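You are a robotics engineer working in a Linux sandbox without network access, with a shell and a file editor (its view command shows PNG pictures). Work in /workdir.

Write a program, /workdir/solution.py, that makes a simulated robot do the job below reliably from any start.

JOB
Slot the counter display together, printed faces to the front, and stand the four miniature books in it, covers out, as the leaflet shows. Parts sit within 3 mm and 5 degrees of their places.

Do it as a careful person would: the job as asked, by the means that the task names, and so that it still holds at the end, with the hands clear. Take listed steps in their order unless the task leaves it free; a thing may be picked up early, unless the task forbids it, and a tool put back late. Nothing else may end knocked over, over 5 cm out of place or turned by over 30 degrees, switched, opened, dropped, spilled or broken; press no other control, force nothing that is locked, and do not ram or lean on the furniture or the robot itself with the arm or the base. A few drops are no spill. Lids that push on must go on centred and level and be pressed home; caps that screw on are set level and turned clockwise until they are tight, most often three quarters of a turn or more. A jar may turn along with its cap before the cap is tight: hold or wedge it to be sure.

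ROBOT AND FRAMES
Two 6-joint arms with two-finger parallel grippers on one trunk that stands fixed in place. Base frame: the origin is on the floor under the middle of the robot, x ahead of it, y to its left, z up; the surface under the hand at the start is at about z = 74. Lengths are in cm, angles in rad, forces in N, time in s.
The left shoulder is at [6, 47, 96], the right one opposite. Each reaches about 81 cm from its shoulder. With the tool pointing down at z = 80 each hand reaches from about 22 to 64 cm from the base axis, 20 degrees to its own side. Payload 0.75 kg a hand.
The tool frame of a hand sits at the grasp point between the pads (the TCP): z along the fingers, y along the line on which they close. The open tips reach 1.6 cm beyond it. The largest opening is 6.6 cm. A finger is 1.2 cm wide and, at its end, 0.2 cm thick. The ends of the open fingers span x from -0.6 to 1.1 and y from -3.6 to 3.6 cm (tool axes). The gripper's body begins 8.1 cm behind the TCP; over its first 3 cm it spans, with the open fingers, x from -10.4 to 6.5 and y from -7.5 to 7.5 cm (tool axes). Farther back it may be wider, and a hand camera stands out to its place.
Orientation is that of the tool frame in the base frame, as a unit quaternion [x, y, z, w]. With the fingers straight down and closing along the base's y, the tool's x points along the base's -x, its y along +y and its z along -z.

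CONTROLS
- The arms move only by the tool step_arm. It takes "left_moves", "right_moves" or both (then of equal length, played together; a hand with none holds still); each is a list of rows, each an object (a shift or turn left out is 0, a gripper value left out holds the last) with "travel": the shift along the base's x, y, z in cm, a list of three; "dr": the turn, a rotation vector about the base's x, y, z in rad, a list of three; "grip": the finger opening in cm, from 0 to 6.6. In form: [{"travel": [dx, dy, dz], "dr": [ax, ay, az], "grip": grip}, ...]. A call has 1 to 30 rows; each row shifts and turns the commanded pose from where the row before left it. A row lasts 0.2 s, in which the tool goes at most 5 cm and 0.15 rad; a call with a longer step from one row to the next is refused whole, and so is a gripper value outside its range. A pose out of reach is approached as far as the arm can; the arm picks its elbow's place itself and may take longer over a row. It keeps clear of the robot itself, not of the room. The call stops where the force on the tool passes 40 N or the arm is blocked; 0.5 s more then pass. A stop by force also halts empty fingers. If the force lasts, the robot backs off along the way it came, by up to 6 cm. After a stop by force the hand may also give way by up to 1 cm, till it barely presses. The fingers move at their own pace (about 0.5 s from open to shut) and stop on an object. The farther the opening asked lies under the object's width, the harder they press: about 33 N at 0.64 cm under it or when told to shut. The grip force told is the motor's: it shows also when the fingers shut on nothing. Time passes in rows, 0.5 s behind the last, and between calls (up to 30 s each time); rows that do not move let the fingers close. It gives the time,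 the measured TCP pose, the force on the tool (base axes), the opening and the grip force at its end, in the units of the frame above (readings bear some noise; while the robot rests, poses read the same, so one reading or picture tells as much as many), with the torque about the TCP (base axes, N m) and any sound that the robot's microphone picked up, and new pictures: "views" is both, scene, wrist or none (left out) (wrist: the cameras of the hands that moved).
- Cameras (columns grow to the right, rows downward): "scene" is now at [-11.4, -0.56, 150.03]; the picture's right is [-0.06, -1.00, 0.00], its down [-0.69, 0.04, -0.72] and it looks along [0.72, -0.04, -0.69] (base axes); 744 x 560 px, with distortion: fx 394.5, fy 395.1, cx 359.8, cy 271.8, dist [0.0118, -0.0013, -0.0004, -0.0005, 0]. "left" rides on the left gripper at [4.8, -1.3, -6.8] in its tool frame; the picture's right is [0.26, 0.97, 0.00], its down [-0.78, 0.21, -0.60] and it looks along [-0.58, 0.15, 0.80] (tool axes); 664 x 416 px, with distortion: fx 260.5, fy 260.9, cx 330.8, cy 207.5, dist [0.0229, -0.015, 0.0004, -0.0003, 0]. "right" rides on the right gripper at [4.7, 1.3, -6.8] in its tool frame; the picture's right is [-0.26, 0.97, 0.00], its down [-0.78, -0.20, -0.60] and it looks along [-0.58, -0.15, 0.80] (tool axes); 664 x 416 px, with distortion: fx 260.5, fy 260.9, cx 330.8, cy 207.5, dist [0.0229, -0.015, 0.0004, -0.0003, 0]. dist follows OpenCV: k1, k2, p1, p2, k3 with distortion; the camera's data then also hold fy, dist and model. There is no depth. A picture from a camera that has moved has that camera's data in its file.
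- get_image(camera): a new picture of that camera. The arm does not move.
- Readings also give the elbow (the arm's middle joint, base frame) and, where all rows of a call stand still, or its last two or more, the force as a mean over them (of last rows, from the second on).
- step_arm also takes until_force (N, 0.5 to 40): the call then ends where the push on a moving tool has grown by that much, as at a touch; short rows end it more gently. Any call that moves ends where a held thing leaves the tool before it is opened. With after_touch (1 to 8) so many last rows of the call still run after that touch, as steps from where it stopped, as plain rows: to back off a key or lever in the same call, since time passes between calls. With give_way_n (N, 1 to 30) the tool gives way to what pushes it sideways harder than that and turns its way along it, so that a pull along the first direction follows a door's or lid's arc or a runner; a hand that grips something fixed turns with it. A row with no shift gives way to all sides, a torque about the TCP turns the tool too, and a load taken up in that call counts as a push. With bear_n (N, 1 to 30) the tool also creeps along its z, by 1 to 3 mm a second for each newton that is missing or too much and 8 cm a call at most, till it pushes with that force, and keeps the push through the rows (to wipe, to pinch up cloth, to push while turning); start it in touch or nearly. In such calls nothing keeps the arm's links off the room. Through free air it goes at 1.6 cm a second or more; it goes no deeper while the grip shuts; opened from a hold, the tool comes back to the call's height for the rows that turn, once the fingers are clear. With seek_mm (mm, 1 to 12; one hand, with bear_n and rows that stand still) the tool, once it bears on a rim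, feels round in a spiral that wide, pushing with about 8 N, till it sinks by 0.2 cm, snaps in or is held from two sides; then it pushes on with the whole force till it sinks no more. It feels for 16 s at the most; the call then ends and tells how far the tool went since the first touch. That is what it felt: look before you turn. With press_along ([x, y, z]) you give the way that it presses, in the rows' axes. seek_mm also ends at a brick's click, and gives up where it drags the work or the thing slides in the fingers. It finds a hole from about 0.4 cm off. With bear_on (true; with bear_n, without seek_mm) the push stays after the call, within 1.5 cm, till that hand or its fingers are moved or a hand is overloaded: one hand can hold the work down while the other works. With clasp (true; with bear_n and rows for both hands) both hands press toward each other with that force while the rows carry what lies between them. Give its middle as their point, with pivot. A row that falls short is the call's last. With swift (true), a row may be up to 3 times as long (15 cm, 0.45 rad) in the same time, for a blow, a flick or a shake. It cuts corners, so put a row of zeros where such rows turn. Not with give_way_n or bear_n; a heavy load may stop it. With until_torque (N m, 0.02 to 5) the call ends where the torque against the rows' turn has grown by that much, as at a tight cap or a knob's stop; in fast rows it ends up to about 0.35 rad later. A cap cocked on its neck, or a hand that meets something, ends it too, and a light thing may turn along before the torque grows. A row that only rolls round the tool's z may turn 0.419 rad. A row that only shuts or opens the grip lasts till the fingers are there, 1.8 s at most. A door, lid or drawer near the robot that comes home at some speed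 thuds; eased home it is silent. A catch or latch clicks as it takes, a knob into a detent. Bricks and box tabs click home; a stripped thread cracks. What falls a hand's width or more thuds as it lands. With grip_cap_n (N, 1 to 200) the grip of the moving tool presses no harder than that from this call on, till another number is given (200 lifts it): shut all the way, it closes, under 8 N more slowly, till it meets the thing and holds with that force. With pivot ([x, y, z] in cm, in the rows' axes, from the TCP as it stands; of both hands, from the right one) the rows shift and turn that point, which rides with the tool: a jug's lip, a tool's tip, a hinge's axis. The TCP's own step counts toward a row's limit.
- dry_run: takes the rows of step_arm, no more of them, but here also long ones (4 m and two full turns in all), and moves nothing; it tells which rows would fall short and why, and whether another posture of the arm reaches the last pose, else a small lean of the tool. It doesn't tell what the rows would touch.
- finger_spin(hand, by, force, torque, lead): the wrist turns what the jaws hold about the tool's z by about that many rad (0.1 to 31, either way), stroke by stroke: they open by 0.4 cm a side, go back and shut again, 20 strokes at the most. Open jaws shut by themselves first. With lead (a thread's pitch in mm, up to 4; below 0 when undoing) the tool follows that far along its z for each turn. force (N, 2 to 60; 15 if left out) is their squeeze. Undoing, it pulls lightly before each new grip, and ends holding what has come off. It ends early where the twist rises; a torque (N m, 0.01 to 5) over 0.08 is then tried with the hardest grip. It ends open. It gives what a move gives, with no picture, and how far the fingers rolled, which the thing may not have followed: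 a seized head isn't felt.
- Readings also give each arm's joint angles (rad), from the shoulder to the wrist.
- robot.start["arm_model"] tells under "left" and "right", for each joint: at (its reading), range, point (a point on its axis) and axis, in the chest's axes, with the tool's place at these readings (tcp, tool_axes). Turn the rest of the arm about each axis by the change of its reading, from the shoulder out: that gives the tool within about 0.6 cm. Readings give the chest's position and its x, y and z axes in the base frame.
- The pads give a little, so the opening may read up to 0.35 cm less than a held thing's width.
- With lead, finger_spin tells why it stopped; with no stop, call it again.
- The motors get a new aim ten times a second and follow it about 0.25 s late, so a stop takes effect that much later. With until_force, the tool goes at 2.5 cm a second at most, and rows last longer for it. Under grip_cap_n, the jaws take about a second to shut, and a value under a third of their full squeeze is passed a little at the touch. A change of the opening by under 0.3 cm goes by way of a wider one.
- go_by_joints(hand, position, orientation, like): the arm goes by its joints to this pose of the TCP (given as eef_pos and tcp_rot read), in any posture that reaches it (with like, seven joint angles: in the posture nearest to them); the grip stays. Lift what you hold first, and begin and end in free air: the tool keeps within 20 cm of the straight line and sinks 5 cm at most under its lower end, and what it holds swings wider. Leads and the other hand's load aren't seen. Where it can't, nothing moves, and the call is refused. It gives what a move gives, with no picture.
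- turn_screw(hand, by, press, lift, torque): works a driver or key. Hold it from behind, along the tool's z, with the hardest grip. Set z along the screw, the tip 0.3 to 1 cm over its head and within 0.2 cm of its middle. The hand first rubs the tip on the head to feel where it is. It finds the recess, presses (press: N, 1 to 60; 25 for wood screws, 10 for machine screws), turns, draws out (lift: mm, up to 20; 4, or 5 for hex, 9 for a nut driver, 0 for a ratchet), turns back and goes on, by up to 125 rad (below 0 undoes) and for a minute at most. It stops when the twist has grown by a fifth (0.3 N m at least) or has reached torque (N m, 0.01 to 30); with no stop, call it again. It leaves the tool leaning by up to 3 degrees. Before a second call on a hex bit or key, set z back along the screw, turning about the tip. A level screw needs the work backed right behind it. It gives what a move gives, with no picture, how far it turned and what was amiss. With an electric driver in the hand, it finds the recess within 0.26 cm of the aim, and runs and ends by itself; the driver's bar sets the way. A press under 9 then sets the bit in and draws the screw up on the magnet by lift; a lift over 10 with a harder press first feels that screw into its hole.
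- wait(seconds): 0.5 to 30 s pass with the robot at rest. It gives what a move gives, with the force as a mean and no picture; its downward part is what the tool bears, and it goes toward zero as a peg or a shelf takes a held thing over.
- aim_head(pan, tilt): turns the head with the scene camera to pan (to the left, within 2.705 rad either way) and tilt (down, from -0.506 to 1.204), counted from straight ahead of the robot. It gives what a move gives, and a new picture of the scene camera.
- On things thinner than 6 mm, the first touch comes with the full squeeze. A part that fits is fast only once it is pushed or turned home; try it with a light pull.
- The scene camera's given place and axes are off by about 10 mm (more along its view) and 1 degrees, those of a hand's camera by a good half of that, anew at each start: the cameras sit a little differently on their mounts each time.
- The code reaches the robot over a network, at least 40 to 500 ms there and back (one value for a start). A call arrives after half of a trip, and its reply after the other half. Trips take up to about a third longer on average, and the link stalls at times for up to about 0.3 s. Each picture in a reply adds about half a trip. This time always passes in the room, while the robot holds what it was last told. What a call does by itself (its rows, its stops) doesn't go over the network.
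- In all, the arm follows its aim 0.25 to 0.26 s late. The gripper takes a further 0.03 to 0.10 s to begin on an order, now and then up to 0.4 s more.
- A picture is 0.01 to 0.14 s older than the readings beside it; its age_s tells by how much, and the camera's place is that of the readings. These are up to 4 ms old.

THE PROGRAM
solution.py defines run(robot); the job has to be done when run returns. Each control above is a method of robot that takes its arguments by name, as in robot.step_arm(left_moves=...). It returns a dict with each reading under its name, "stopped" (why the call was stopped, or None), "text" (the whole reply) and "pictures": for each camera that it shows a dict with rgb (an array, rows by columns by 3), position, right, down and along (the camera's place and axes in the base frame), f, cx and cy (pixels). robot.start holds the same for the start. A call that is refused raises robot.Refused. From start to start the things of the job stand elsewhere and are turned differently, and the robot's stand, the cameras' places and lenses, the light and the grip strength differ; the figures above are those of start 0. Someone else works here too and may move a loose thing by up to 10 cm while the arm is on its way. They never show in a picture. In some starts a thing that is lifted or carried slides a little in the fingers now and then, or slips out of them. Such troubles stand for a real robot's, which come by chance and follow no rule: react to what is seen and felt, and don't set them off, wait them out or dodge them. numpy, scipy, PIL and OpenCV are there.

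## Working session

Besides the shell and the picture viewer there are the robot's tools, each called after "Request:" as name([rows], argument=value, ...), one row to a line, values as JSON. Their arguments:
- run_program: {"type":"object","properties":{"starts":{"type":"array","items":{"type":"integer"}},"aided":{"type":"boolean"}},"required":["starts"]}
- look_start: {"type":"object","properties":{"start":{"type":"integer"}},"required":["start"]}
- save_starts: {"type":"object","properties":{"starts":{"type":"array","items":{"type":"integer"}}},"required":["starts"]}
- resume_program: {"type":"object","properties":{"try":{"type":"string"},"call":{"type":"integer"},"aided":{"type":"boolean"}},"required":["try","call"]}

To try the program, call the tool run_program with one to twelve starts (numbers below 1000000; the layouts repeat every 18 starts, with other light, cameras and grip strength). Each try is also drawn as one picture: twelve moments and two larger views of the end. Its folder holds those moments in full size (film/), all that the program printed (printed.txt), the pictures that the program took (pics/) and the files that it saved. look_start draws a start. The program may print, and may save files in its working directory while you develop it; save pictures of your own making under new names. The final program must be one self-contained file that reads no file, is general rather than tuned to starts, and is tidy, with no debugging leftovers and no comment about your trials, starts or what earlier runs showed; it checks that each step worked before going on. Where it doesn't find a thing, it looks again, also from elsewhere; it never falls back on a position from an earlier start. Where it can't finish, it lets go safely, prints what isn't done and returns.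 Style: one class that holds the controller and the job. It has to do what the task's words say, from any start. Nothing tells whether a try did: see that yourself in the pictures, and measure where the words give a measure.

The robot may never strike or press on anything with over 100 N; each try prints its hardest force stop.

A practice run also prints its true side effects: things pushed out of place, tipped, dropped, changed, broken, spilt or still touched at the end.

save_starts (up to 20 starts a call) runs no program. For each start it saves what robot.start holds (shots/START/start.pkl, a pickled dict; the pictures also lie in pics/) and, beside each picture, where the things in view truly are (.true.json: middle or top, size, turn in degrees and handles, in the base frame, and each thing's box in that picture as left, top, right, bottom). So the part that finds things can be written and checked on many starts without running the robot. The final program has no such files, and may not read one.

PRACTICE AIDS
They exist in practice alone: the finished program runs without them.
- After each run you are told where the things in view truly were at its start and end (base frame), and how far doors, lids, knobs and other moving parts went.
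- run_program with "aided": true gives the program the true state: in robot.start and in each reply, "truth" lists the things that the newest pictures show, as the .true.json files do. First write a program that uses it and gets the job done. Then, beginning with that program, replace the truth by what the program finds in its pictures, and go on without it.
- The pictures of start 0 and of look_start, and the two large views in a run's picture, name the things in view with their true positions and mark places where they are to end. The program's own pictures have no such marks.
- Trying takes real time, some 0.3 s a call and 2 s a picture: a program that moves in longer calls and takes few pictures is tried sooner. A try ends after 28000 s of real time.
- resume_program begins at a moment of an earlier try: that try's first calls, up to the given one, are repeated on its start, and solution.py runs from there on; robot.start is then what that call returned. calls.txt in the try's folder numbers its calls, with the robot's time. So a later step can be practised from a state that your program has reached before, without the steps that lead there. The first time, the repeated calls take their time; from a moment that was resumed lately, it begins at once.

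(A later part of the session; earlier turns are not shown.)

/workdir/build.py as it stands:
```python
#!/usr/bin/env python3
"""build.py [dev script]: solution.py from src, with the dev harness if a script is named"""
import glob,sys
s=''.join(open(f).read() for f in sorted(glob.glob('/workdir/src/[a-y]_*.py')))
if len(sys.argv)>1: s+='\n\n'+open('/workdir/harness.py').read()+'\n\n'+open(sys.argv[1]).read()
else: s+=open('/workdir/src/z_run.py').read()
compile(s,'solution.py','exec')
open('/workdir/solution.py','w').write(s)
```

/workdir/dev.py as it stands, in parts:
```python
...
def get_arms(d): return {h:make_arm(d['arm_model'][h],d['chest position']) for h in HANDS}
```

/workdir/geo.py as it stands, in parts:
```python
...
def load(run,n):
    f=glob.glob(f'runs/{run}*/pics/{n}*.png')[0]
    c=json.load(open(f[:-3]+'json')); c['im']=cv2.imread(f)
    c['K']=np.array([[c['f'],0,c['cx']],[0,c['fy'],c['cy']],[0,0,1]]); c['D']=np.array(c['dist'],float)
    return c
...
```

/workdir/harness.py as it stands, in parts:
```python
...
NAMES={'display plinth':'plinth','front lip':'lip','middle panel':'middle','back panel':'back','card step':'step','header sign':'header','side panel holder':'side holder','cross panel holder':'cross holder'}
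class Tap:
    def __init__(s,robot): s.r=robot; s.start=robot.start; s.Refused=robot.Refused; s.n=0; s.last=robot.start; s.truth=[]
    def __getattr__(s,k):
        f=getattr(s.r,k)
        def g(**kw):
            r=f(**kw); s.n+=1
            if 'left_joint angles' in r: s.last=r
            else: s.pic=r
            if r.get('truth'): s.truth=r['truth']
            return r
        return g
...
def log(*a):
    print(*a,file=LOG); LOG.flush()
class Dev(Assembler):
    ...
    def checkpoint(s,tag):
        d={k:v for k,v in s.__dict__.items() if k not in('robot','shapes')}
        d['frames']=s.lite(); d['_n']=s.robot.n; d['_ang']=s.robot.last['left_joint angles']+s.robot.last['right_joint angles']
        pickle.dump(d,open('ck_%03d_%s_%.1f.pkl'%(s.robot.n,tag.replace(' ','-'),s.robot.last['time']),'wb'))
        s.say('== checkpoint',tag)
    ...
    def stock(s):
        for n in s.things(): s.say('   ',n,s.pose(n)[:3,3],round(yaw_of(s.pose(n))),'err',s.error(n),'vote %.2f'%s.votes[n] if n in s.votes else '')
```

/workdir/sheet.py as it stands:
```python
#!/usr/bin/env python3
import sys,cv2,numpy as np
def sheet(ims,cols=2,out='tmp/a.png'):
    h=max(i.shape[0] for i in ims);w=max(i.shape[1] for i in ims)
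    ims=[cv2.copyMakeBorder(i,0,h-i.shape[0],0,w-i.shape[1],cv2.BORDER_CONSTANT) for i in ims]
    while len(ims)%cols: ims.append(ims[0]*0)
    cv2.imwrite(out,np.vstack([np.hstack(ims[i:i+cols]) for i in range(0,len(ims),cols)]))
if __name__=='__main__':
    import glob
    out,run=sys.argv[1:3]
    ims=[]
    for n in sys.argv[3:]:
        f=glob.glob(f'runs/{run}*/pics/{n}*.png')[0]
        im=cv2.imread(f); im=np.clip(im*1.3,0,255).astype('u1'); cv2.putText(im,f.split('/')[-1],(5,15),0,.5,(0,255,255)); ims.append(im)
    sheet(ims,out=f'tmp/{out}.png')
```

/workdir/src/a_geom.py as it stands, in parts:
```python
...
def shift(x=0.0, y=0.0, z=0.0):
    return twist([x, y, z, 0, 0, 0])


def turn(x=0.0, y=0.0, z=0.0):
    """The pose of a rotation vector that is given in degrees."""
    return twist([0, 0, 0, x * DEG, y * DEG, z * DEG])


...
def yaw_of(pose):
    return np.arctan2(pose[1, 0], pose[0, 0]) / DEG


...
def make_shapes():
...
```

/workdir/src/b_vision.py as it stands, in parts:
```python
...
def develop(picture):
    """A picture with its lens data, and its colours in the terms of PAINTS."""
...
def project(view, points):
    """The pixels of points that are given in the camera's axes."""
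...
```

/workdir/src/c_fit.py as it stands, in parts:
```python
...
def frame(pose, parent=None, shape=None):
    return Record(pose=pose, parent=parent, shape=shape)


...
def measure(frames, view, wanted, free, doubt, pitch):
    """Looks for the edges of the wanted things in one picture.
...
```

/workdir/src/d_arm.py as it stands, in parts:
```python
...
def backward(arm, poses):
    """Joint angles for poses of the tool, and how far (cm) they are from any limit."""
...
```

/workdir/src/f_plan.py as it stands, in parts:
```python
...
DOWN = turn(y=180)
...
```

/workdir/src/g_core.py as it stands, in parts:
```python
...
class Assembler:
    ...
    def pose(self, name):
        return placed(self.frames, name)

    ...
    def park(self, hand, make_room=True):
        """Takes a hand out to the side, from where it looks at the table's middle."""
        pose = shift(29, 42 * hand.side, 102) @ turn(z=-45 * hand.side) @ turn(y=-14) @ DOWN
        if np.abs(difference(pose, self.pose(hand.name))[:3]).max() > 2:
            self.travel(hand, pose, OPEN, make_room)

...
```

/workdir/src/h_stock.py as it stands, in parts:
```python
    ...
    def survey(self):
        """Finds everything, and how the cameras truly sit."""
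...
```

View /workdir/tmp/a.png

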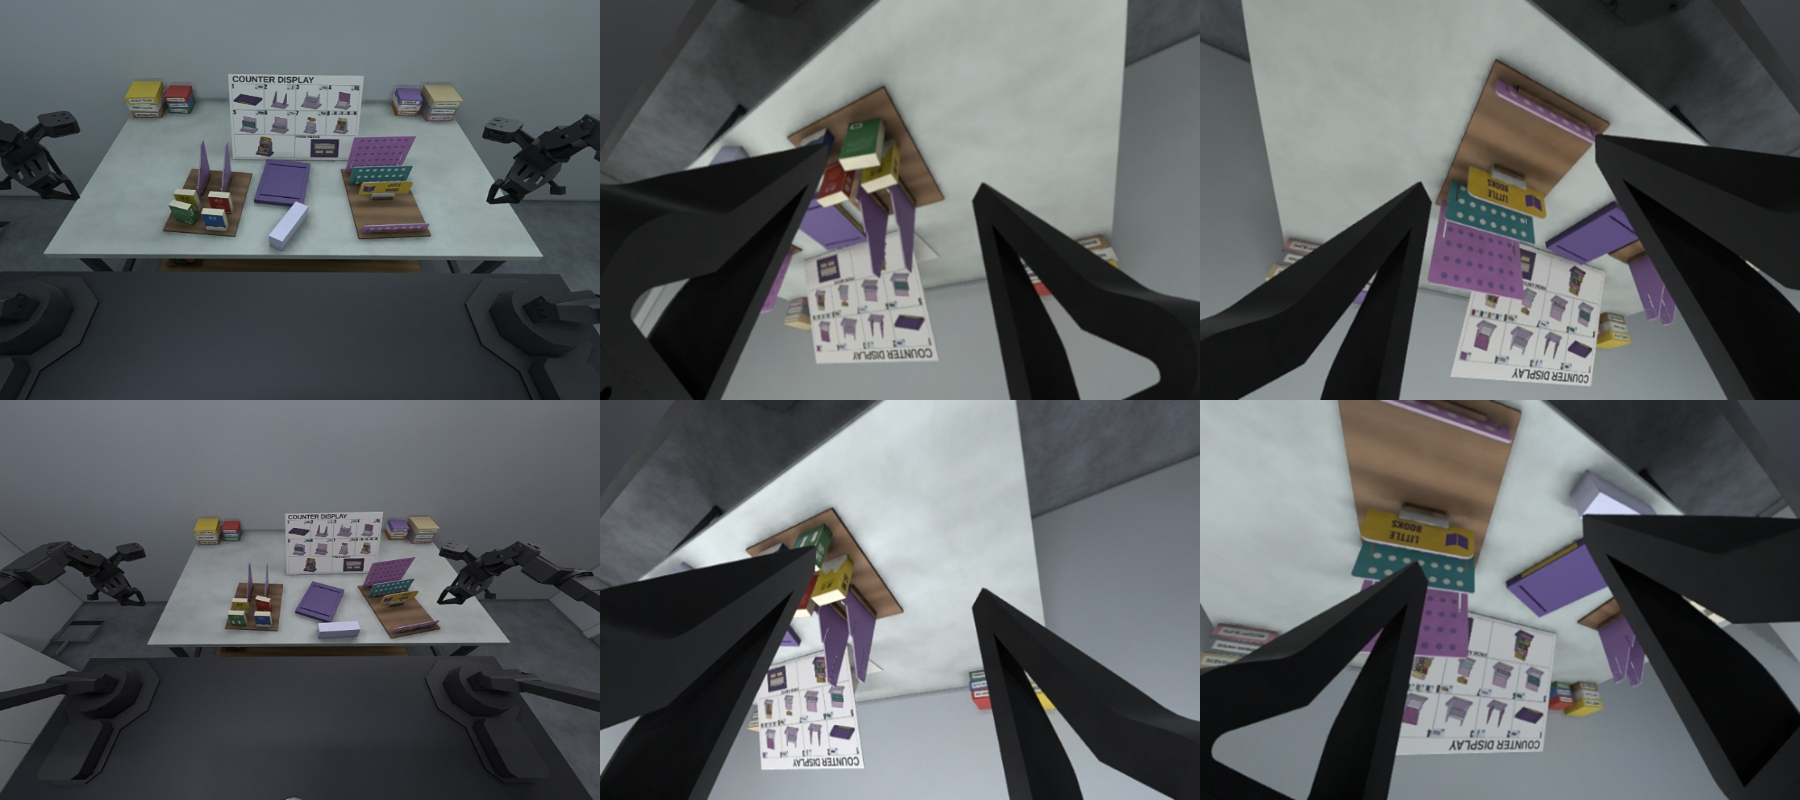

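```bash
cd /workdir && python3 - <<'E'
from dev import *
d=pickle.load(open('shots/0/start.pkl','rb'));arms=get_arms(d)
print(arms['left'].limits)
for h,s in(('left',1),('right',-1)):
  for x,y,z,yaw,p in((29,42,102,45,14),(30,36,100,65,35),(32,38,100,60,35),(32,40,100,60,30)):
    T=shift(x,y*s,z)@turn(z=-yaw*s)@turn(y=-p)@DOWN
    print(h,backward(arms[h],T))
E
python3 - <<'E'
s=open('/workdir/harness.py').read()
s=s.replace("            if r.get('truth')","            pickle.dump((k,kw,pack(r)),REC); REC.flush()\n            if r.get('truth')")
s=s.replace("class Tap:","""REC=open('rec.pkl','wb')
def pack(r):
    r=dict(r); r['pictures']={c:dict(p,rgb=cv2.imencode('.png',p['rgb'])[1]) for c,p in (r.get('pictures') or {}).items()}
    return r
class Tap:""")
s=s.replace("s.truth=[]\n","s.truth=[]; pickle.dump(('start',{},pack(robot.start)),REC)\n")
open('/workdir/harness.py','w').write(s)
s=open('/workdir/src/g_core.py').read()
s=s.replace("shift(29, 42 * hand.side, 102) @ turn(z=-45 * hand.side) @ turn(y=-14) @ DOWN","shift(32, 38 * hand.side, 101) @ turn(z=-62 * hand.side) @ turn(y=-33) @ DOWN")
open('/workdir/src/g_core.py','w').write(s)
E
cat > d1.py <<'E'
def run(robot):
    a=Dev(robot)
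    try:
        a.survey(); a.stock(); a.checkpoint('survey')
    except Exception as e: log(traceback.format_exc()); print(repr(e))
E
./build.py d1.py
```

```text
[[-3.05  3.05]
 [-1.82  1.22]
 [ 0.03  3.11]
 [-3.05  3.05]
 [-1.83  2.2 ]
 [-3.05  3.05]]
left (array([[ 0.08, -0.53,  2.22,  0.16,  1.27, -0.74]]), array([22.14]))
left (array([[ 0.03, -0.51,  2.38,  0.62,  1.06, -1.35]]), array([18.21]))
left (array([[-0.05, -0.47,  2.35,  0.63,  1.05, -1.36]]), array([18.94]))
left (array([[-0.08, -0.45,  2.3 ,  0.53,  1.11, -1.32]]), array([20.09]))
right (array([[ 0.08, -0.53,  2.22,  0.16,  1.27, -0.74]]), array([22.16]))
right (array([[ 0.03, -0.51,  2.38,  0.62,  1.06, -1.35]]), array([18.23]))
right (array([[-0.04, -0.47,  2.35,  0.63,  1.05, -1.35]]), array([18.96]))
right (array([[-0.08, -0.45,  2.3 ,  0.53,  1.11, -1.32]]), array([20.1]))
```

Request:
run_program(starts=[0,2,3,5,6,10,13,15], aided=true)

```text
start 0: the program ran to its end; ended at 17 s after 10 calls; force stops 0; side effects: none; picture: runs/010_start0/film.png
truly, at the start (base frame, cm): display plinth middle [55.6, 0.5, 75.0], turned 172.0 degrees; side panel middle [54.1, 24.6, 82.5], turned -95.0 degrees; side panel middle [53.4, 17.7, 82.5], turned -95.0 degrees; front lip middle [35.5, -30.0, 76.6], turned -87.0 degrees; middle panel middle [55.2, -28.8, 79.2], turned -87.0 degrees; back panel middle [61.0, -28.5, 83.3], turned -87.0 degrees; card step middle [35.7, -1.2, 77.0], turned -29.0 degrees; header sign middle [49.0, -29.2, 78.8], turned -87.0 degrees; red miniature book middle [42.9, 17.8, 78.9], turned 175.0 degrees; green miniature book middle [38.9, 27.4, 78.9], turned -19.0 degrees; yellow miniature book middle [43.8, 27.2, 78.9], turned 175.0 degrees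; blue miniature book middle [36.4, 18.5, 78.9], turned 175.0 degrees; side panel holder middle [47.8, 22.1, 75.1], turned -95.0 degrees; cross panel holder middle [48.5, -29.3, 75.0], turned -87.0 degrees; counter display leaflet middle [77.5, -3.0, 87.3], turned -90.0 degrees
truly, at the end (base frame, cm): display plinth middle [55.6, 0.5, 75.0], turned 172.0 degrees; side panel middle [54.1, 24.6, 82.5], turned -95.0 degrees; side panel middle [53.4, 17.7, 82.5], turned -95.0 degrees; front lip middle [35.5, -30.0, 76.6], turned -87.0 degrees; middle panel middle [55.2, -28.8, 79.2], turned -87.0 degrees; back panel middle [61.0, -28.5, 83.3], turned -87.0 degrees; card step middle [35.7, -1.2, 77.0], turned -29.0 degrees; header sign middle [49.0, -29.2, 78.8], turned -87.0 degrees; red miniature book middle [42.9, 17.8, 78.9], turned 175.0 degrees; green miniature book middle [38.9, 27.4, 78.9], turned -19.0 degrees; yellow miniature book middle [43.8, 27.2, 78.9], turned 175.0 degrees; blue miniature book middle [36.4, 18.5, 78.9], turned 175.0 degrees; cross panel holder middle [48.5, -29.3, 75.0], turned -87.0 degrees; side panel holder middle [47.8, 22.1, 75.1], turned -95.0 degrees

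start 2: the program ran to its end; ended at 13 s after 10 calls; force stops 0; side effects: none; picture: runs/010_start2/film.png
truly, at the start (base frame, cm): display plinth middle [55.7, 5.1, 75.0], turned 103.0 degrees; side panel middle [53.8, 32.5, 82.5], turned -91.0 degrees; side panel middle [53.8, 25.5, 82.5], turned -91.0 degrees; front lip middle [35.4, -25.9, 76.6], turned -95.0 degrees; middle panel middle [55.1, -27.7, 79.2], turned -95.0 degrees; back panel middle [60.9, -28.3, 83.3], turned -95.0 degrees; card step middle [38.1, -4.2, 77.0], turned 102.0 degrees; header sign middle [48.9, -27.2, 78.8], turned -95.0 degrees; red miniature book middle [42.1, 23.6, 78.9], turned -112.0 degrees; green miniature book middle [34.9, 33.3, 78.9], turned -111.0 degrees; yellow miniature book middle [42.5, 33.2, 78.9], turned -139.0 degrees; blue miniature book middle [36.7, 24.9, 78.9], turned 179.0 degrees; cross panel holder middle [48.4, -27.1, 75.0], turned -95.0 degrees; side panel holder middle [47.8, 29.4, 75.1], turned -91.0 degrees
truly, at the end (base frame, cm): display plinth middle [55.7, 5.1, 75.0], turned 103.0 degrees; side panel middle [53.8, 32.5, 82.5], turned -91.0 degrees; side panel middle [53.8, 25.5, 82.5], turned -91.0 degrees; front lip middle [35.4, -25.9, 76.6], turned -95.0 degrees; middle panel middle [55.1, -27.7, 79.2], turned -95.0 degrees; back panel middle [60.9, -28.3, 83.3], turned -95.0 degrees; card step middle [38.1, -4.2, 77.0], turned 102.0 degrees; header sign middle [48.9, -27.2, 78.8], turned -95.0 degrees; red miniature book middle [42.1, 23.6, 78.9], turned -112.0 degrees; green miniature book middle [34.9, 33.3, 78.9], turned -111.0 degrees; yellow miniature book middle [42.5, 33.2, 78.9], turned -139.0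 degrees; blue miniature book middle [36.7, 24.9, 78.9], turned 179.0 degrees; side panel holder middle [47.8, 29.4, 75.1], turned -91.0 degrees; cross panel holder middle [48.4, -27.1, 75.0], turned -95.0 degrees

start 3: the program ran to its end; ended at 15 s after 10 calls; force stops 0; side effects: none; picture: runs/010_start3/film.png
truly, at the start (base frame, cm): display plinth middle [48.7, -12.1, 75.0], turned -24.0 degrees; side panel middle [53.4, 17.2, 82.5], turned -93.0 degrees; side panel middle [53.0, 10.2, 82.5], turned -93.0 degrees; front lip middle [33.6, -45.3, 76.6], turned -77.0 degrees; middle panel middle [52.9, -41.0, 79.2], turned -77.0 degrees; back panel middle [58.5, -39.7, 83.3], turned -77.0 degrees; card step middle [31.8, -16.6, 77.0], turned -86.0 degrees; header sign middle [46.8, -42.4, 78.8], turned -77.0 degrees; red miniature book middle [43.7, 10.8, 78.9], turned -19.0 degrees; green miniature book middle [36.6, 19.8, 78.9], turned 177.0 degrees; yellow miniature book middle [43.1, 19.4, 78.9], turned 177.0 degrees; blue miniature book middle [36.0, 10.4, 78.9], turned 177.0 degrees; side panel holder middle [47.3, 14.5, 75.1], turned -93.0 degrees; cross panel holder middle [46.3, -42.5, 75.0], turned -77.0 degrees
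truly, at the end (base frame, cm): display plinth middle [48.7, -12.1, 75.0], turned -24.0 degrees; side panel middle [53.4, 17.2, 82.5], turned -93.0 degrees; side panel middle [53.0, 10.2, 82.5], turned -93.0 degrees; front lip middle [33.6, -45.3, 76.6], turned -77.0 degrees; middle panel middle [52.9, -41.0, 79.2], turned -77.0 degrees; back panel middle [58.5, -39.7, 83.3], turned -77.0 degrees; card step middle [31.8, -16.6, 77.0], turned -86.0 degrees; header sign middle [46.8, -42.4, 78.8], turned -77.0 degrees; red miniature book middle [43.7, 10.8, 78.9], turned -19.0 degrees; green miniature book middle [36.6, 19.8, 78.9], turned 177.0 degrees; yellow miniature book middle [43.1, 19.4, 78.9], turned 177.0 degrees; blue miniature book middle [36.0, 10.4, 78.9], turned 177.0 degrees; cross panel holder middle [46.3, -42.5, 75.0], turned -77.0 degrees; side panel holder middle [47.3, 14.5, 75.1], turned -93.0 degrees
RuntimeError('the cross holder is not to be seen')

start 5: the program ran to its end; ended at 18 s after 10 calls; force stops 0; side effects: none; picture: runs/010_start5/film.png
truly, at the start (base frame, cm): display plinth middle [47.7, -5.4, 75.0], turned 22.0 degrees; side panel middle [51.5, 21.5, 82.5], turned -89.0 degrees; side panel middle [51.6, 14.5, 82.5], turned -89.0 degrees; front lip middle [34.6, -36.3, 76.6], turned -83.0 degrees; middle panel middle [54.2, -33.9, 79.2], turned -83.0 degrees; back panel middle [60.0, -33.3, 83.3], turned -83.0 degrees; card step middle [41.7, -43.5, 77.8], turned -64.0 degrees; header sign middle [48.0, -34.7, 78.8], turned -83.0 degrees; red miniature book middle [41.1, 13.6, 78.9], turned -179.0 degrees; green miniature book middle [34.4, 20.8, 78.9], turned 57.0 degrees; yellow miniature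 book middle [41.0, 23.0, 78.9], turned -179.0 degrees; blue miniature book middle [34.6, 13.5, 78.9], turned -179.0 degrees; side panel holder middle [45.5, 18.3, 75.1], turned -89.0 degrees; cross panel holder middle [47.5, -34.7, 75.0], turned -83.0 degrees
truly, at the end (base frame, cm): display plinth middle [47.7, -5.4, 75.0], turned 22.0 degrees; side panel middle [51.5, 21.5, 82.5], turned -89.0 degrees; side panel middle [51.6, 14.5, 82.5], turned -89.0 degrees; front lip middle [34.6, -36.3, 76.6], turned -83.0 degrees; middle panel middle [54.2, -33.9, 79.2], turned -83.0 degrees; back panel middle [60.0, -33.3, 83.3], turned -83.0 degrees; card step middle [41.7, -43.5, 77.8], turned -64.0 degrees; header sign middle [48.0, -34.7, 78.8], turned -83.0 degrees; red miniature book middle [41.1, 13.6, 78.9], turned -179.0 degrees; green miniature book middle [34.4, 20.8, 78.9], turned 57.0 degrees; yellow miniature book middle [41.0, 23.0, 78.9], turned -179.0 degrees; blue miniature book middle [34.6, 13.5, 78.9], turned -179.0 degrees; cross panel holder middle [47.5, -34.7, 75.0], turned -83.0 degrees; side panel holder middle [45.5, 18.3, 75.1], turned -89.0 degrees

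start 6: the program ran to its end; ended at 13 s after 10 calls; force stops 0; side effects: none; picture: runs/010_start6/film.png
truly, at the start (base frame, cm): display plinth middle [53.1, -3.4, 75.0], turned -61.0 degrees; side panel middle [51.6, 26.9, 82.5], turned -95.0 degrees; side panel middle [50.9, 19.9, 82.5], turned -95.0 degrees; front lip middle [35.3, -32.1, 76.6], turned -89.0 degrees; middle panel middle [55.1, -31.7, 79.2], turned -89.0 degrees; back panel middle [60.9, -31.6, 83.3], turned -89.0 degrees; card step middle [30.3, -41.4, 77.0], turned 89.0 degrees; header sign middle [48.8, -31.8, 78.8], turned -89.0 degrees; red miniature book middle [40.4, 20.1, 78.9], turned 175.0 degrees; green miniature book middle [34.8, 30.1, 78.9], turned 175.0 degrees; yellow miniature book middle [41.3, 29.4, 78.9], turned 175.0 degrees; blue miniature book middle [35.1, 18.7, 78.9], turned -180.0 degrees; cross panel holder middle [48.3, -31.8, 75.0], turned -89.0 degrees; side panel holder middle [45.3, 24.3, 75.1], turned -95.0 degrees
truly, at the end (base frame, cm): display plinth middle [53.1, -3.4, 75.0], turned -61.0 degrees; side panel middle [51.6, 26.9, 82.5], turned -95.0 degrees; side panel middle [50.9, 19.9, 82.5], turned -95.0 degrees; front lip middle [35.3, -32.1, 76.6], turned -89.0 degrees; middle panel middle [55.1, -31.7, 79.2], turned -89.0 degrees; back panel middle [60.9, -31.6, 83.3], turned -89.0 degrees; card step middle [30.3, -41.4, 77.0], turned 89.0 degrees; header sign middle [48.8, -31.8, 78.8], turned -89.0 degrees; red miniature book middle [40.4, 20.1, 78.9], turned 175.0 degrees; green miniature book middle [34.8, 30.1, 78.9], turned 175.0 degrees; yellow miniature book middle [41.3, 29.4, 78.9], turned 175.0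 degrees; blue miniature book middle [35.1, 18.7, 78.9], turned -180.0 degrees; cross panel holder middle [48.3, -31.8, 75.0], turned -89.0 degrees; side panel holder middle [45.3, 24.3, 75.1], turned -95.0 degrees

start 10: the program ran to its end; ended at 13 s after 10 calls; force stops 0; side effects: none; picture: runs/010_start10/film.png
truly, at the start (base frame, cm): display plinth middle [46.4, 3.2, 75.0], turned -139.0 degrees; side panel middle [57.0, 32.1, 82.5], turned -84.0 degrees; side panel middle [57.8, 25.2, 82.5], turned -84.0 degrees; front lip middle [38.2, -25.4, 76.6], turned -83.0 degrees; middle panel middle [57.8, -23.2, 79.2], turned -83.0 degrees; back panel middle [63.6, -22.5, 83.3], turned -83.0 degrees; card step middle [45.1, -29.9, 77.8], turned -81.0 degrees; header sign middle [51.6, -23.9, 78.8], turned -83.0 degrees; red miniature book middle [47.4, 23.2, 78.9], turned -174.0 degrees; green miniature book middle [41.4, 33.5, 78.9], turned 72.0 degrees; yellow miniature book middle [47.3, 34.3, 78.9], turned -161.0 degrees; blue miniature book middle [41.0, 22.4, 78.9], turned -174.0 degrees; side panel holder middle [51.4, 28.3, 75.1], turned -84.0 degrees; cross panel holder middle [51.1, -24.0, 75.0], turned -83.0 degrees
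truly, at the end (base frame, cm): display plinth middle [46.4, 3.2, 75.0], turned -139.0 degrees; side panel middle [57.0, 32.1, 82.5], turned -84.0 degrees; side panel middle [57.8, 25.2, 82.5], turned -84.0 degrees; front lip middle [38.2, -25.4, 76.6], turned -83.0 degrees; middle panel middle [57.8, -23.2, 79.2], turned -83.0 degrees; back panel middle [63.6, -22.5, 83.3], turned -83.0 degrees; card step middle [45.1, -29.9, 77.8], turned -81.0 degrees; header sign middle [51.6, -23.9, 78.8], turned -83.0 degrees; red miniature book middle [47.4, 23.2, 78.9], turned -174.0 degrees; green miniature book middle [41.4, 33.5, 78.9], turned 72.0 degrees; yellow miniature book middle [47.3, 34.3, 78.9], turned -161.0 degrees; blue miniature book middle [41.0, 22.4, 78.9], turned -174.0 degrees; side panel holder middle [51.4, 28.3, 75.1], turned -84.0 degrees; cross panel holder middle [51.1, -24.0, 75.0], turned -83.0 degrees

start 13: the program ran to its end; ended at 15 s after 10 calls; force stops 0; side effects: none; picture: runs/010_start13/film.png
truly, at the start (base frame, cm): display plinth middle [42.6, 9.1, 75.0], turned -7.0 degrees; side panel middle [52.3, 34.9, 82.5], turned -84.0 degrees; side panel middle [52.9, 27.9, 82.5], turned -84.0 degrees; front lip middle [33.6, -20.2, 76.6], turned -91.0 degrees; middle panel middle [53.4, -20.4, 79.2], turned -91.0 degrees; back panel middle [59.2, -20.5, 83.3], turned -91.0 degrees; card step middle [36.1, -6.1, 77.0], turned 2.0 degrees; header sign middle [47.1, -20.3, 78.8], turned -91.0 degrees; red miniature book middle [42.6, 26.1, 78.9], turned -174.0 degrees; green miniature book middle [35.2, 34.8, 78.9], turned -174.0 degrees; yellow miniature book middle [41.6, 35.4, 78.9], turned -174.0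 degrees; blue miniature book middle [36.1, 25.4, 78.9], turned -174.0 degrees; cross panel holder middle [46.6, -20.3, 75.0], turned -91.0 degrees; side panel holder middle [46.6, 31.2, 75.1], turned -84.0 degrees
truly, at the end (base frame, cm): display plinth middle [42.6, 9.1, 75.0], turned -7.0 degrees; side panel middle [52.3, 34.9, 82.5], turned -84.0 degrees; side panel middle [52.9, 27.9, 82.5], turned -84.0 degrees; front lip middle [33.6, -20.2, 76.6], turned -91.0 degrees; middle panel middle [53.4, -20.4, 79.2], turned -91.0 degrees; back panel middle [59.2, -20.5, 83.3], turned -91.0 degrees; card step middle [36.1, -6.1, 77.0], turned 2.0 degrees; header sign middle [47.1, -20.3, 78.8], turned -91.0 degrees; red miniature book middle [42.6, 26.1, 78.9], turned -174.0 degrees; green miniature book middle [35.2, 34.8, 78.9], turned -174.0 degrees; yellow miniature book middle [41.6, 35.4, 78.9], turned -174.0 degrees; blue miniature book middle [36.1, 25.4, 78.9], turned -174.0 degrees; side panel holder middle [46.6, 31.2, 75.1], turned -84.0 degrees; cross panel holder middle [46.6, -20.3, 75.0], turned -91.0 degrees

start 15: the program ran to its end; ended at 14 s after 10 calls; force stops 0; side effects: none; picture: runs/010_start15/film.png
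truly, at the start (base frame, cm): display plinth middle [37.5, -5.6, 75.0], turned 93.0 degrees; side panel middle [51.8, 26.8, 82.5], turned -94.0 degrees; side panel middle [51.4, 19.8, 82.5], turned -94.0 degrees; front lip middle [34.3, -30.2, 76.6], turned -94.0 degrees; middle panel middle [54.1, -31.4, 79.2], turned -94.0 degrees; back panel middle [59.9, -31.8, 83.3], turned -94.0 degrees; card step middle [40.8, -30.6, 77.8], turned -94.0 degrees; header sign middle [47.8, -31.0, 78.8], turned -94.0 degrees; red miniature book middle [39.5, 17.8, 78.9], turned 124.0 degrees; green miniature book middle [35.0, 28.6, 78.9], turned 176.0 degrees; yellow miniature book middle [41.5, 29.0, 78.9], turned 176.0 degrees; blue miniature book middle [34.4, 20.1, 78.9], turned 176.0 degrees; cross panel holder middle [47.3, -31.0, 75.0], turned -94.0 degrees; side panel holder middle [45.6, 24.1, 75.1], turned -94.0 degrees; counter display leaflet middle [72.7, 4.4, 87.3], turned -91.0 degrees
truly, at the end (base frame, cm): display plinth middle [37.5, -5.6, 75.0], turned 93.0 degrees; side panel middle [51.8, 26.8, 82.5], turned -94.0 degrees; side panel middle [51.4, 19.8, 82.5], turned -94.0 degrees; front lip middle [34.3, -30.2, 76.6], turned -94.0 degrees; middle panel middle [54.1, -31.4, 79.2], turned -94.0 degrees; back panel middle [59.9, -31.8, 83.3], turned -94.0 degrees; card step middle [40.8, -30.6, 77.8], turned -94.0 degrees; header sign middle [47.8, -31.0, 78.8], turned -94.0 degrees; red miniature book middle [39.5, 17.8, 78.9], turned 124.0 degrees; green miniature book middle [35.0, 28.6, 78.9], turned 176.0 degrees; yellow miniature book middle [41.5, 29.0, 78.9], turned 176.0 degrees; blue miniature book middle [34.4, 20.1, 78.9], turned 176.0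 degrees; cross panel holder middle [47.3, -31.0, 75.0], turned -94.0 degrees; side panel holder middle [45.6, 24.1, 75.1], turned -94.0 degrees
```

```bash
cd /workdir && cat > rp.py <<'E'
"""offline tools: replay of recorded replies, and viewing of saved fits"""
import glob,os,sys,pickle,json,time
os.makedirs('/workdir/tmp/rp',exist_ok=True); sys.path.insert(0,'/workdir'); os.chdir('/workdir/tmp/rp')
exec(''.join(open(f).read() for f in sorted(glob.glob('/workdir/src/[a-y]_*.py')))+'\n'+open('/workdir/harness.py').read())
from sheet import sheet as _sheet
SH=make_shapes()
def sheet(ims,cols=2): _sheet(ims,cols,'/workdir/tmp/a.png')
def rundir(run): return glob.glob('/workdir/runs/%s'%(run if 'start' in run else run+'_*'))[0]
def records(run):
    f=open(rundir(run)+'/rec.pkl','rb');out=[]
    while True:
        try: k,kw,r=pickle.load(f)
        except EOFError: return out
        out.append((k,kw,r))
def unpack(r):
    return dict(r,pictures={c:dict(p,rgb=cv2.imdecode(p['rgb'],1)) for c,p in r['pictures'].items()})
class Replay:
    Refused=type('Refused',(Exception,),{})
    def __init__(s,run): s.rec=records(run); s.start=unpack(s.rec[0][2]); s.i=0
    def __getattr__(s,k):
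        def g(**kw):
            s.i+=1
            if s.i>=len(s.rec) or s.rec[s.i][0]!=k: raise EOFError('replay ends at %d %s'%(s.i,k))
            return unpack(s.rec[s.i][2])
        return g
def full(fr): return {k:frame(p.pose.copy(),p.parent,SH[k] if p.shape else None) for k,p in fr.items()}
def load_fit(run,n):
    d=pickle.load(open((rundir(run) if run else '.')+'/fit_%03d.pkl'%n,'rb'));V=[]
    for v in d['views']:
        w=develop(dict(rgb=cv2.imdecode(v['png'],1),f=1,cx=0,cy=0)); w.__dict__.update(v); w.hidden=cv2.imdecode(v['hid'],0); V.append(w)
    return Record(views=V,before=full(d['before']),after=full(d['after']),names=d['names'],truth=d['truth'],args=d['args'])
def overlay(view,frames,zoom=1.5,box=None,wanted=None,dots=True):
    im=np.clip(view.rgb[...,::-1]*1.3,0,255).astype('u1')
    im[view.hidden>0]=im[view.hidden>0]*0.7+np.array([50,0,0])
    s=measure(frames,view,wanted or [n for n in frames if frames[n].shape],{},np.zeros((0,0)),5)
    if box=='auto' and s:
        px=project(view,s.edges.points); box=(*np.maximum(px.min(0)-15,0).astype(int),*np.minimum(px.max(0)+15,view.size).astype(int))
    x0,y0,x1,y1=box if box not in(None,'auto') else (0,0,*view.size)
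    if zoom>20: zoom=zoom/max(x1-x0,1.3*(y1-y0))
    im=cv2.resize(im[y0:y1,x0:x1],None,fx=zoom,fy=zoom,interpolation=cv2.INTER_CUBIC)
    if s and dots:
        px=(project(view,s.edges.points)-[x0,y0]+.5)*zoom-.5
        f=(s.worth*(np.abs(s.places)<1.3)).max(1)
        for p,w in zip(px,f):
            cv2.circle(im,tuple(np.round(p*16).astype(int)),14,(0,255,0) if w>.3 else (0,255,255) if w>.1 else (0,0,255),-1,shift=4,lineType=cv2.LINE_AA)
    return im
if __name__=='__main__':
    run=sys.argv[1]; ims=[]
    for a in sys.argv[2:]:
        f=load_fit(run,int(a.strip('bnz')))
        ims+=[overlay(v,f.before if 'b' in a else f.after,750,'auto',f.names[:1] if 'z' in a else None,'n' not in a) for v in f.views]
    sheet(ims,min(2,len(ims)))
E
for s in 0 2 5 6 10 13 15; do echo "== $s"; cut -c1-150 runs/010_start$s/log.txt | grep -E "fit#|plinth|step|red|green|yellow|blue" | sed 's/^\[10 ..s\] *//' | awk '{printf "%s | ",$0} END{print ""}' | sed 's/  */ /g'; done; python3 rp.py 010_start2 1
```

```text
== 0
fit#1 scene+left+right side holder 267/0.69 moved [-0.02 0.03 -0.01 -0.01 0. -0.1 ] err [ 0.25 0.22 -0.01] 0.1 3.5s | plinth [55.98 0.7 74.01] 172 err [0.38 0.2 0.01] -0.0 vote 1.50 | step [36. -1.21 74. ] 151 err [ 0.3 -0.01 -0. ] 180.0 | red [43.13 18. 74.8 ] -95 err [0.23 0.2 0. ] 0.2 vote 1.07 | green [39.06 27.48 74.8 ] 72 err [0.16 0.08 0. ] 0.8 vote 0.70 | yellow [44. 27.38 74.81] -95 err [0.2 0.18 0.01] -0.2 vote 0.79 | blue [36.62 18.59 74.8 ] -95 err [0.22 0.09 0. ] 0.5 vote 0.32 | 
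== 2
fit#1 scene+left+right side holder 223/0.84 moved [-0.02 0. -0. -0.01 -0. -0.04] err [-0. 0.32 -0.01] 0.5 7.3s | plinth [55.76 5.26 74.01] 102 err [0.06 0.16 0.01] -0.5 vote 1.43 | step [38.07 -4.07 74. ] 102 err [-0.03 0.13 -0. ] 0.3 | red [42.12 23.8 74.8 ] 157 err [0.02 0.2 0. ] 179.0 vote 0.10 | green [34.9 33.5 74.8] 159 err [-0. 0.2 0. ] 179.9 vote 0.01 | yellow [42.52 33.41 74.8 ] -49 err [0.02 0.21 0. ] -0.2 vote 0.83 | blue [36.72 25.07 74.8 ] -90 err [0.02 0.17 0. ] 0.6 vote 0.09 | 
== 5
fit#1 scene+left+right side holder 275/0.79 moved [-0.01 0. -0. -0.01 0. -0.01] err [ 0.23 0.32 -0.01] -0.2 5.9s | plinth [48.08 -5.16 74.01] 22 err [0.38 0.24 0.01] 0.3 vote 1.08 | step [ 42.07 -43.53 74.8 ] 117 err [ 0.37 -0.03 0. ] -179.4 | red [41.35 13.85 74.8 ] -89 err [0.25 0.25 0. ] 0.0 vote 0.38 | green [34.68 21.07 74.8 ] 147 err [ 0.28 0.27 -0. ] 0.4 vote 1.09 | yellow [41.25 23.29 74.8 ] -90 err [0.25 0.29 0. ] -0.6 vote 0.83 | blue [34.84 13.74 74.8 ] 91 err [ 0.24 0.24 -0. ] 179.7 vote 0.09 | 
== 6
fit#1 scene+left+right side holder 250/0.78 moved [-0.03 -0.01 -0. -0.01 -0. -0.04] err [ 0.39 -0.1 -0.01] -0.6 7.6s | plinth [53.38 -3.78 74.01] -61 err [ 0.28 -0.38 0.01] -0.3 vote 0.92 | step [ 30.16 -41.82 74. ] 88 err [-0.14 -0.42 0. ] -0.7 | red [40.71 19.92 74.8 ] -95 err [ 0.31 -0.18 -0. ] -0.4 vote 1.33 | green [35.19 29.98 74.8 ] -96 err [ 0.39 -0.13 0. ] -0.7 vote 0.21 | yellow [41.68 29.3 74.8 ] -96 err [ 0.38 -0.1 0. ] -0.6 vote 0.64 | blue [35.43 18.53 74.8 ] -90 err [ 0.33 -0.17 -0. ] 0.1 vote 0.33 | 
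== 10
fit#1 scene+left+right side holder 222/0.73 moved [-0.04 0. -0. -0. -0. -0.01] err [-0.31 0.44 -0. ] 0.9 2.4s | plinth [46.27 3.55 74.01] -139 err [-0.13 0.35 0.01] 0.3 vote 1.09 | step [ 45.15 -29.79 74.8 ] 99 err [ 0.05 0.11 -0. ] 180.0 | red [47.15 23.51 74.8 ] -83 err [-0.25 0.31 0. ] 1.0 vote 0.34 | green [41.09 33.79 74.8 ] 162 err [-0.31 0.29 -0. ] -0.0 vote 0.43 | yellow [46.96 34.69 74.8 ] 109 err [-0.34 0.39 0. ] -179.6 vote 0.02 | blue [40.68 22.73 74.8 ] -83 err [-0.32 0.33 0. ] 1.1 vote 0.41 | 
== 13
fit#1 scene+left+right side holder 211/0.73 moved [-0.03 0.02 0. -0. -0. -0.06] err [-0.13 0.2 0. ] -0.1 6.5s | plinth [42.58 9.19 74. ] -7 err [-0.02 0.09 0. ] 0.1 vote 0.48 | step [36.15 -6.08 74. ] 2 err [0.05 0.02 0. ] -0.2 | red [42.5 26.21 74.8 ] -84 err [-0.1 0.11 0. ] 0.4 vote 0.38 | green [35.09 34.95 74.8 ] -84 err [-0.11 0.15 -0. ] -0.0 vote 0.00 | yellow [41.59 35.58 74.8 ] 96 err [-0.01 0.18 -0. ] 179.9 vote 0.09 | blue [36.03 25.57 74.8 ] -84 err [-0.07 0.16 -0. ] 0.3 vote 0.10 | 
== 15
fit#1 scene+left+right side holder 237/0.73 moved [-0.02 0.02 -0. -0.01 -0. -0.09] err [ 0.05 0.54 -0. ] 0.9 2.5s | plinth [37.79 -5.2 74.01] 94 err [0.29 0.4 0.01] 0.6 vote 0.64 | step [ 41.32 -30.23 74.8 ] 87 err [ 0.52 0.37 -0. ] -179.2 | red [39.58 18.28 74.79] -146 err [ 0.08 0.49 -0.01] -0.2 vote 0.68 | green [34.99 29.06 74.8 ] -94 err [-0.01 0.45 0. ] 0.4 vote 0.24 | yellow [41.47 29.58 74.8 ] -93 err [-0.03 0.58 0. ] 0.9 vote 0.55 | blue [34.42 20.55 74.8 ] -93 err [0.02 0.45 0. ] 0.6 vote 0.01 | 
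```

View /workdir/tmp/a.png

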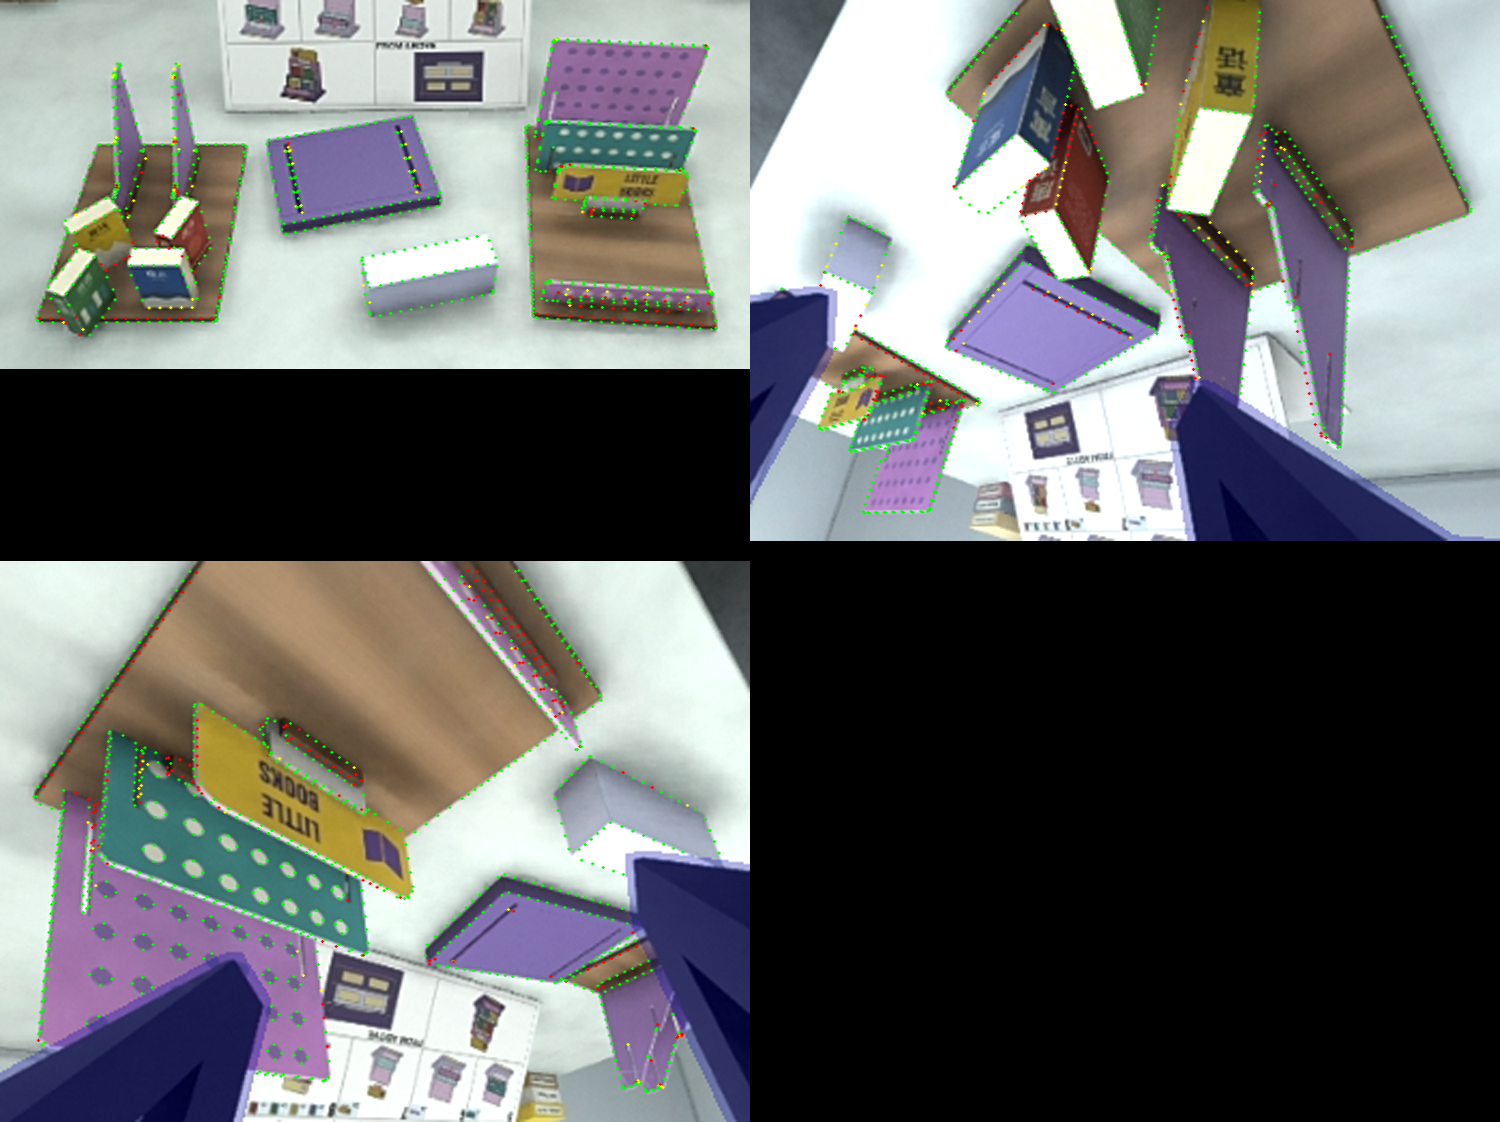

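```bash
cd /workdir && cat > t16.py <<'E'
exec(open('/workdir/rp.py').read().split("if __name__")[0])
_fit=fit
def fit(frames,views,wanted,free,*a,**k):
    b=frames[wanted[0]].pose.copy()
    r=_fit(frames,views,wanted,free,*a,**k)
    if wanted[0]=='cross holder':
        print(b[:2,3],yaw_of(b).round(),'->',frames[wanted[0]].pose[:2,3],yaw_of(frames[wanted[0]].pose).round(),{n:(r.count[n],round(r.share[n],2)) for n in wanted})
        IM.append(overlay(views[0],frames,500,'auto',wanted))
    return r
_s=search
def search(*a):
    r=_s(*a); print([(round(m,2),p[:2,3],yaw_of(p).round()) for m,p in r]); return r
IM=[]
a=Dev(Replay('010_start3'))
try: a.survey()
except RuntimeError as e: print(e)
if IM: sheet(IM[:3],3)
E
python3 t16.py
```

```text
[(np.float64(0.44), array([ 45.6, -43.2]), np.float64(-80.0)), (np.float64(0.43), array([ 49.2, -42. ]), np.float64(-75.0)), (np.float64(0.42), array([ 45.6, -42. ]), np.float64(-75.0)), (np.float64(0.41), array([ 43.2, -42. ]), np.float64(-70.0))]
[(np.float64(0.54), array([ 45.6, -40.8]), np.float64(-80.0)), (np.float64(0.52), array([ 45.6, -42. ]), np.float64(-75.0)), (np.float64(0.46), array([ 45.6, -40.8]), np.float64(-70.0)), (np.float64(0.45), array([ 46.8, -43.2]), np.float64(-80.0))]
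the cross holder is not to be seen
```

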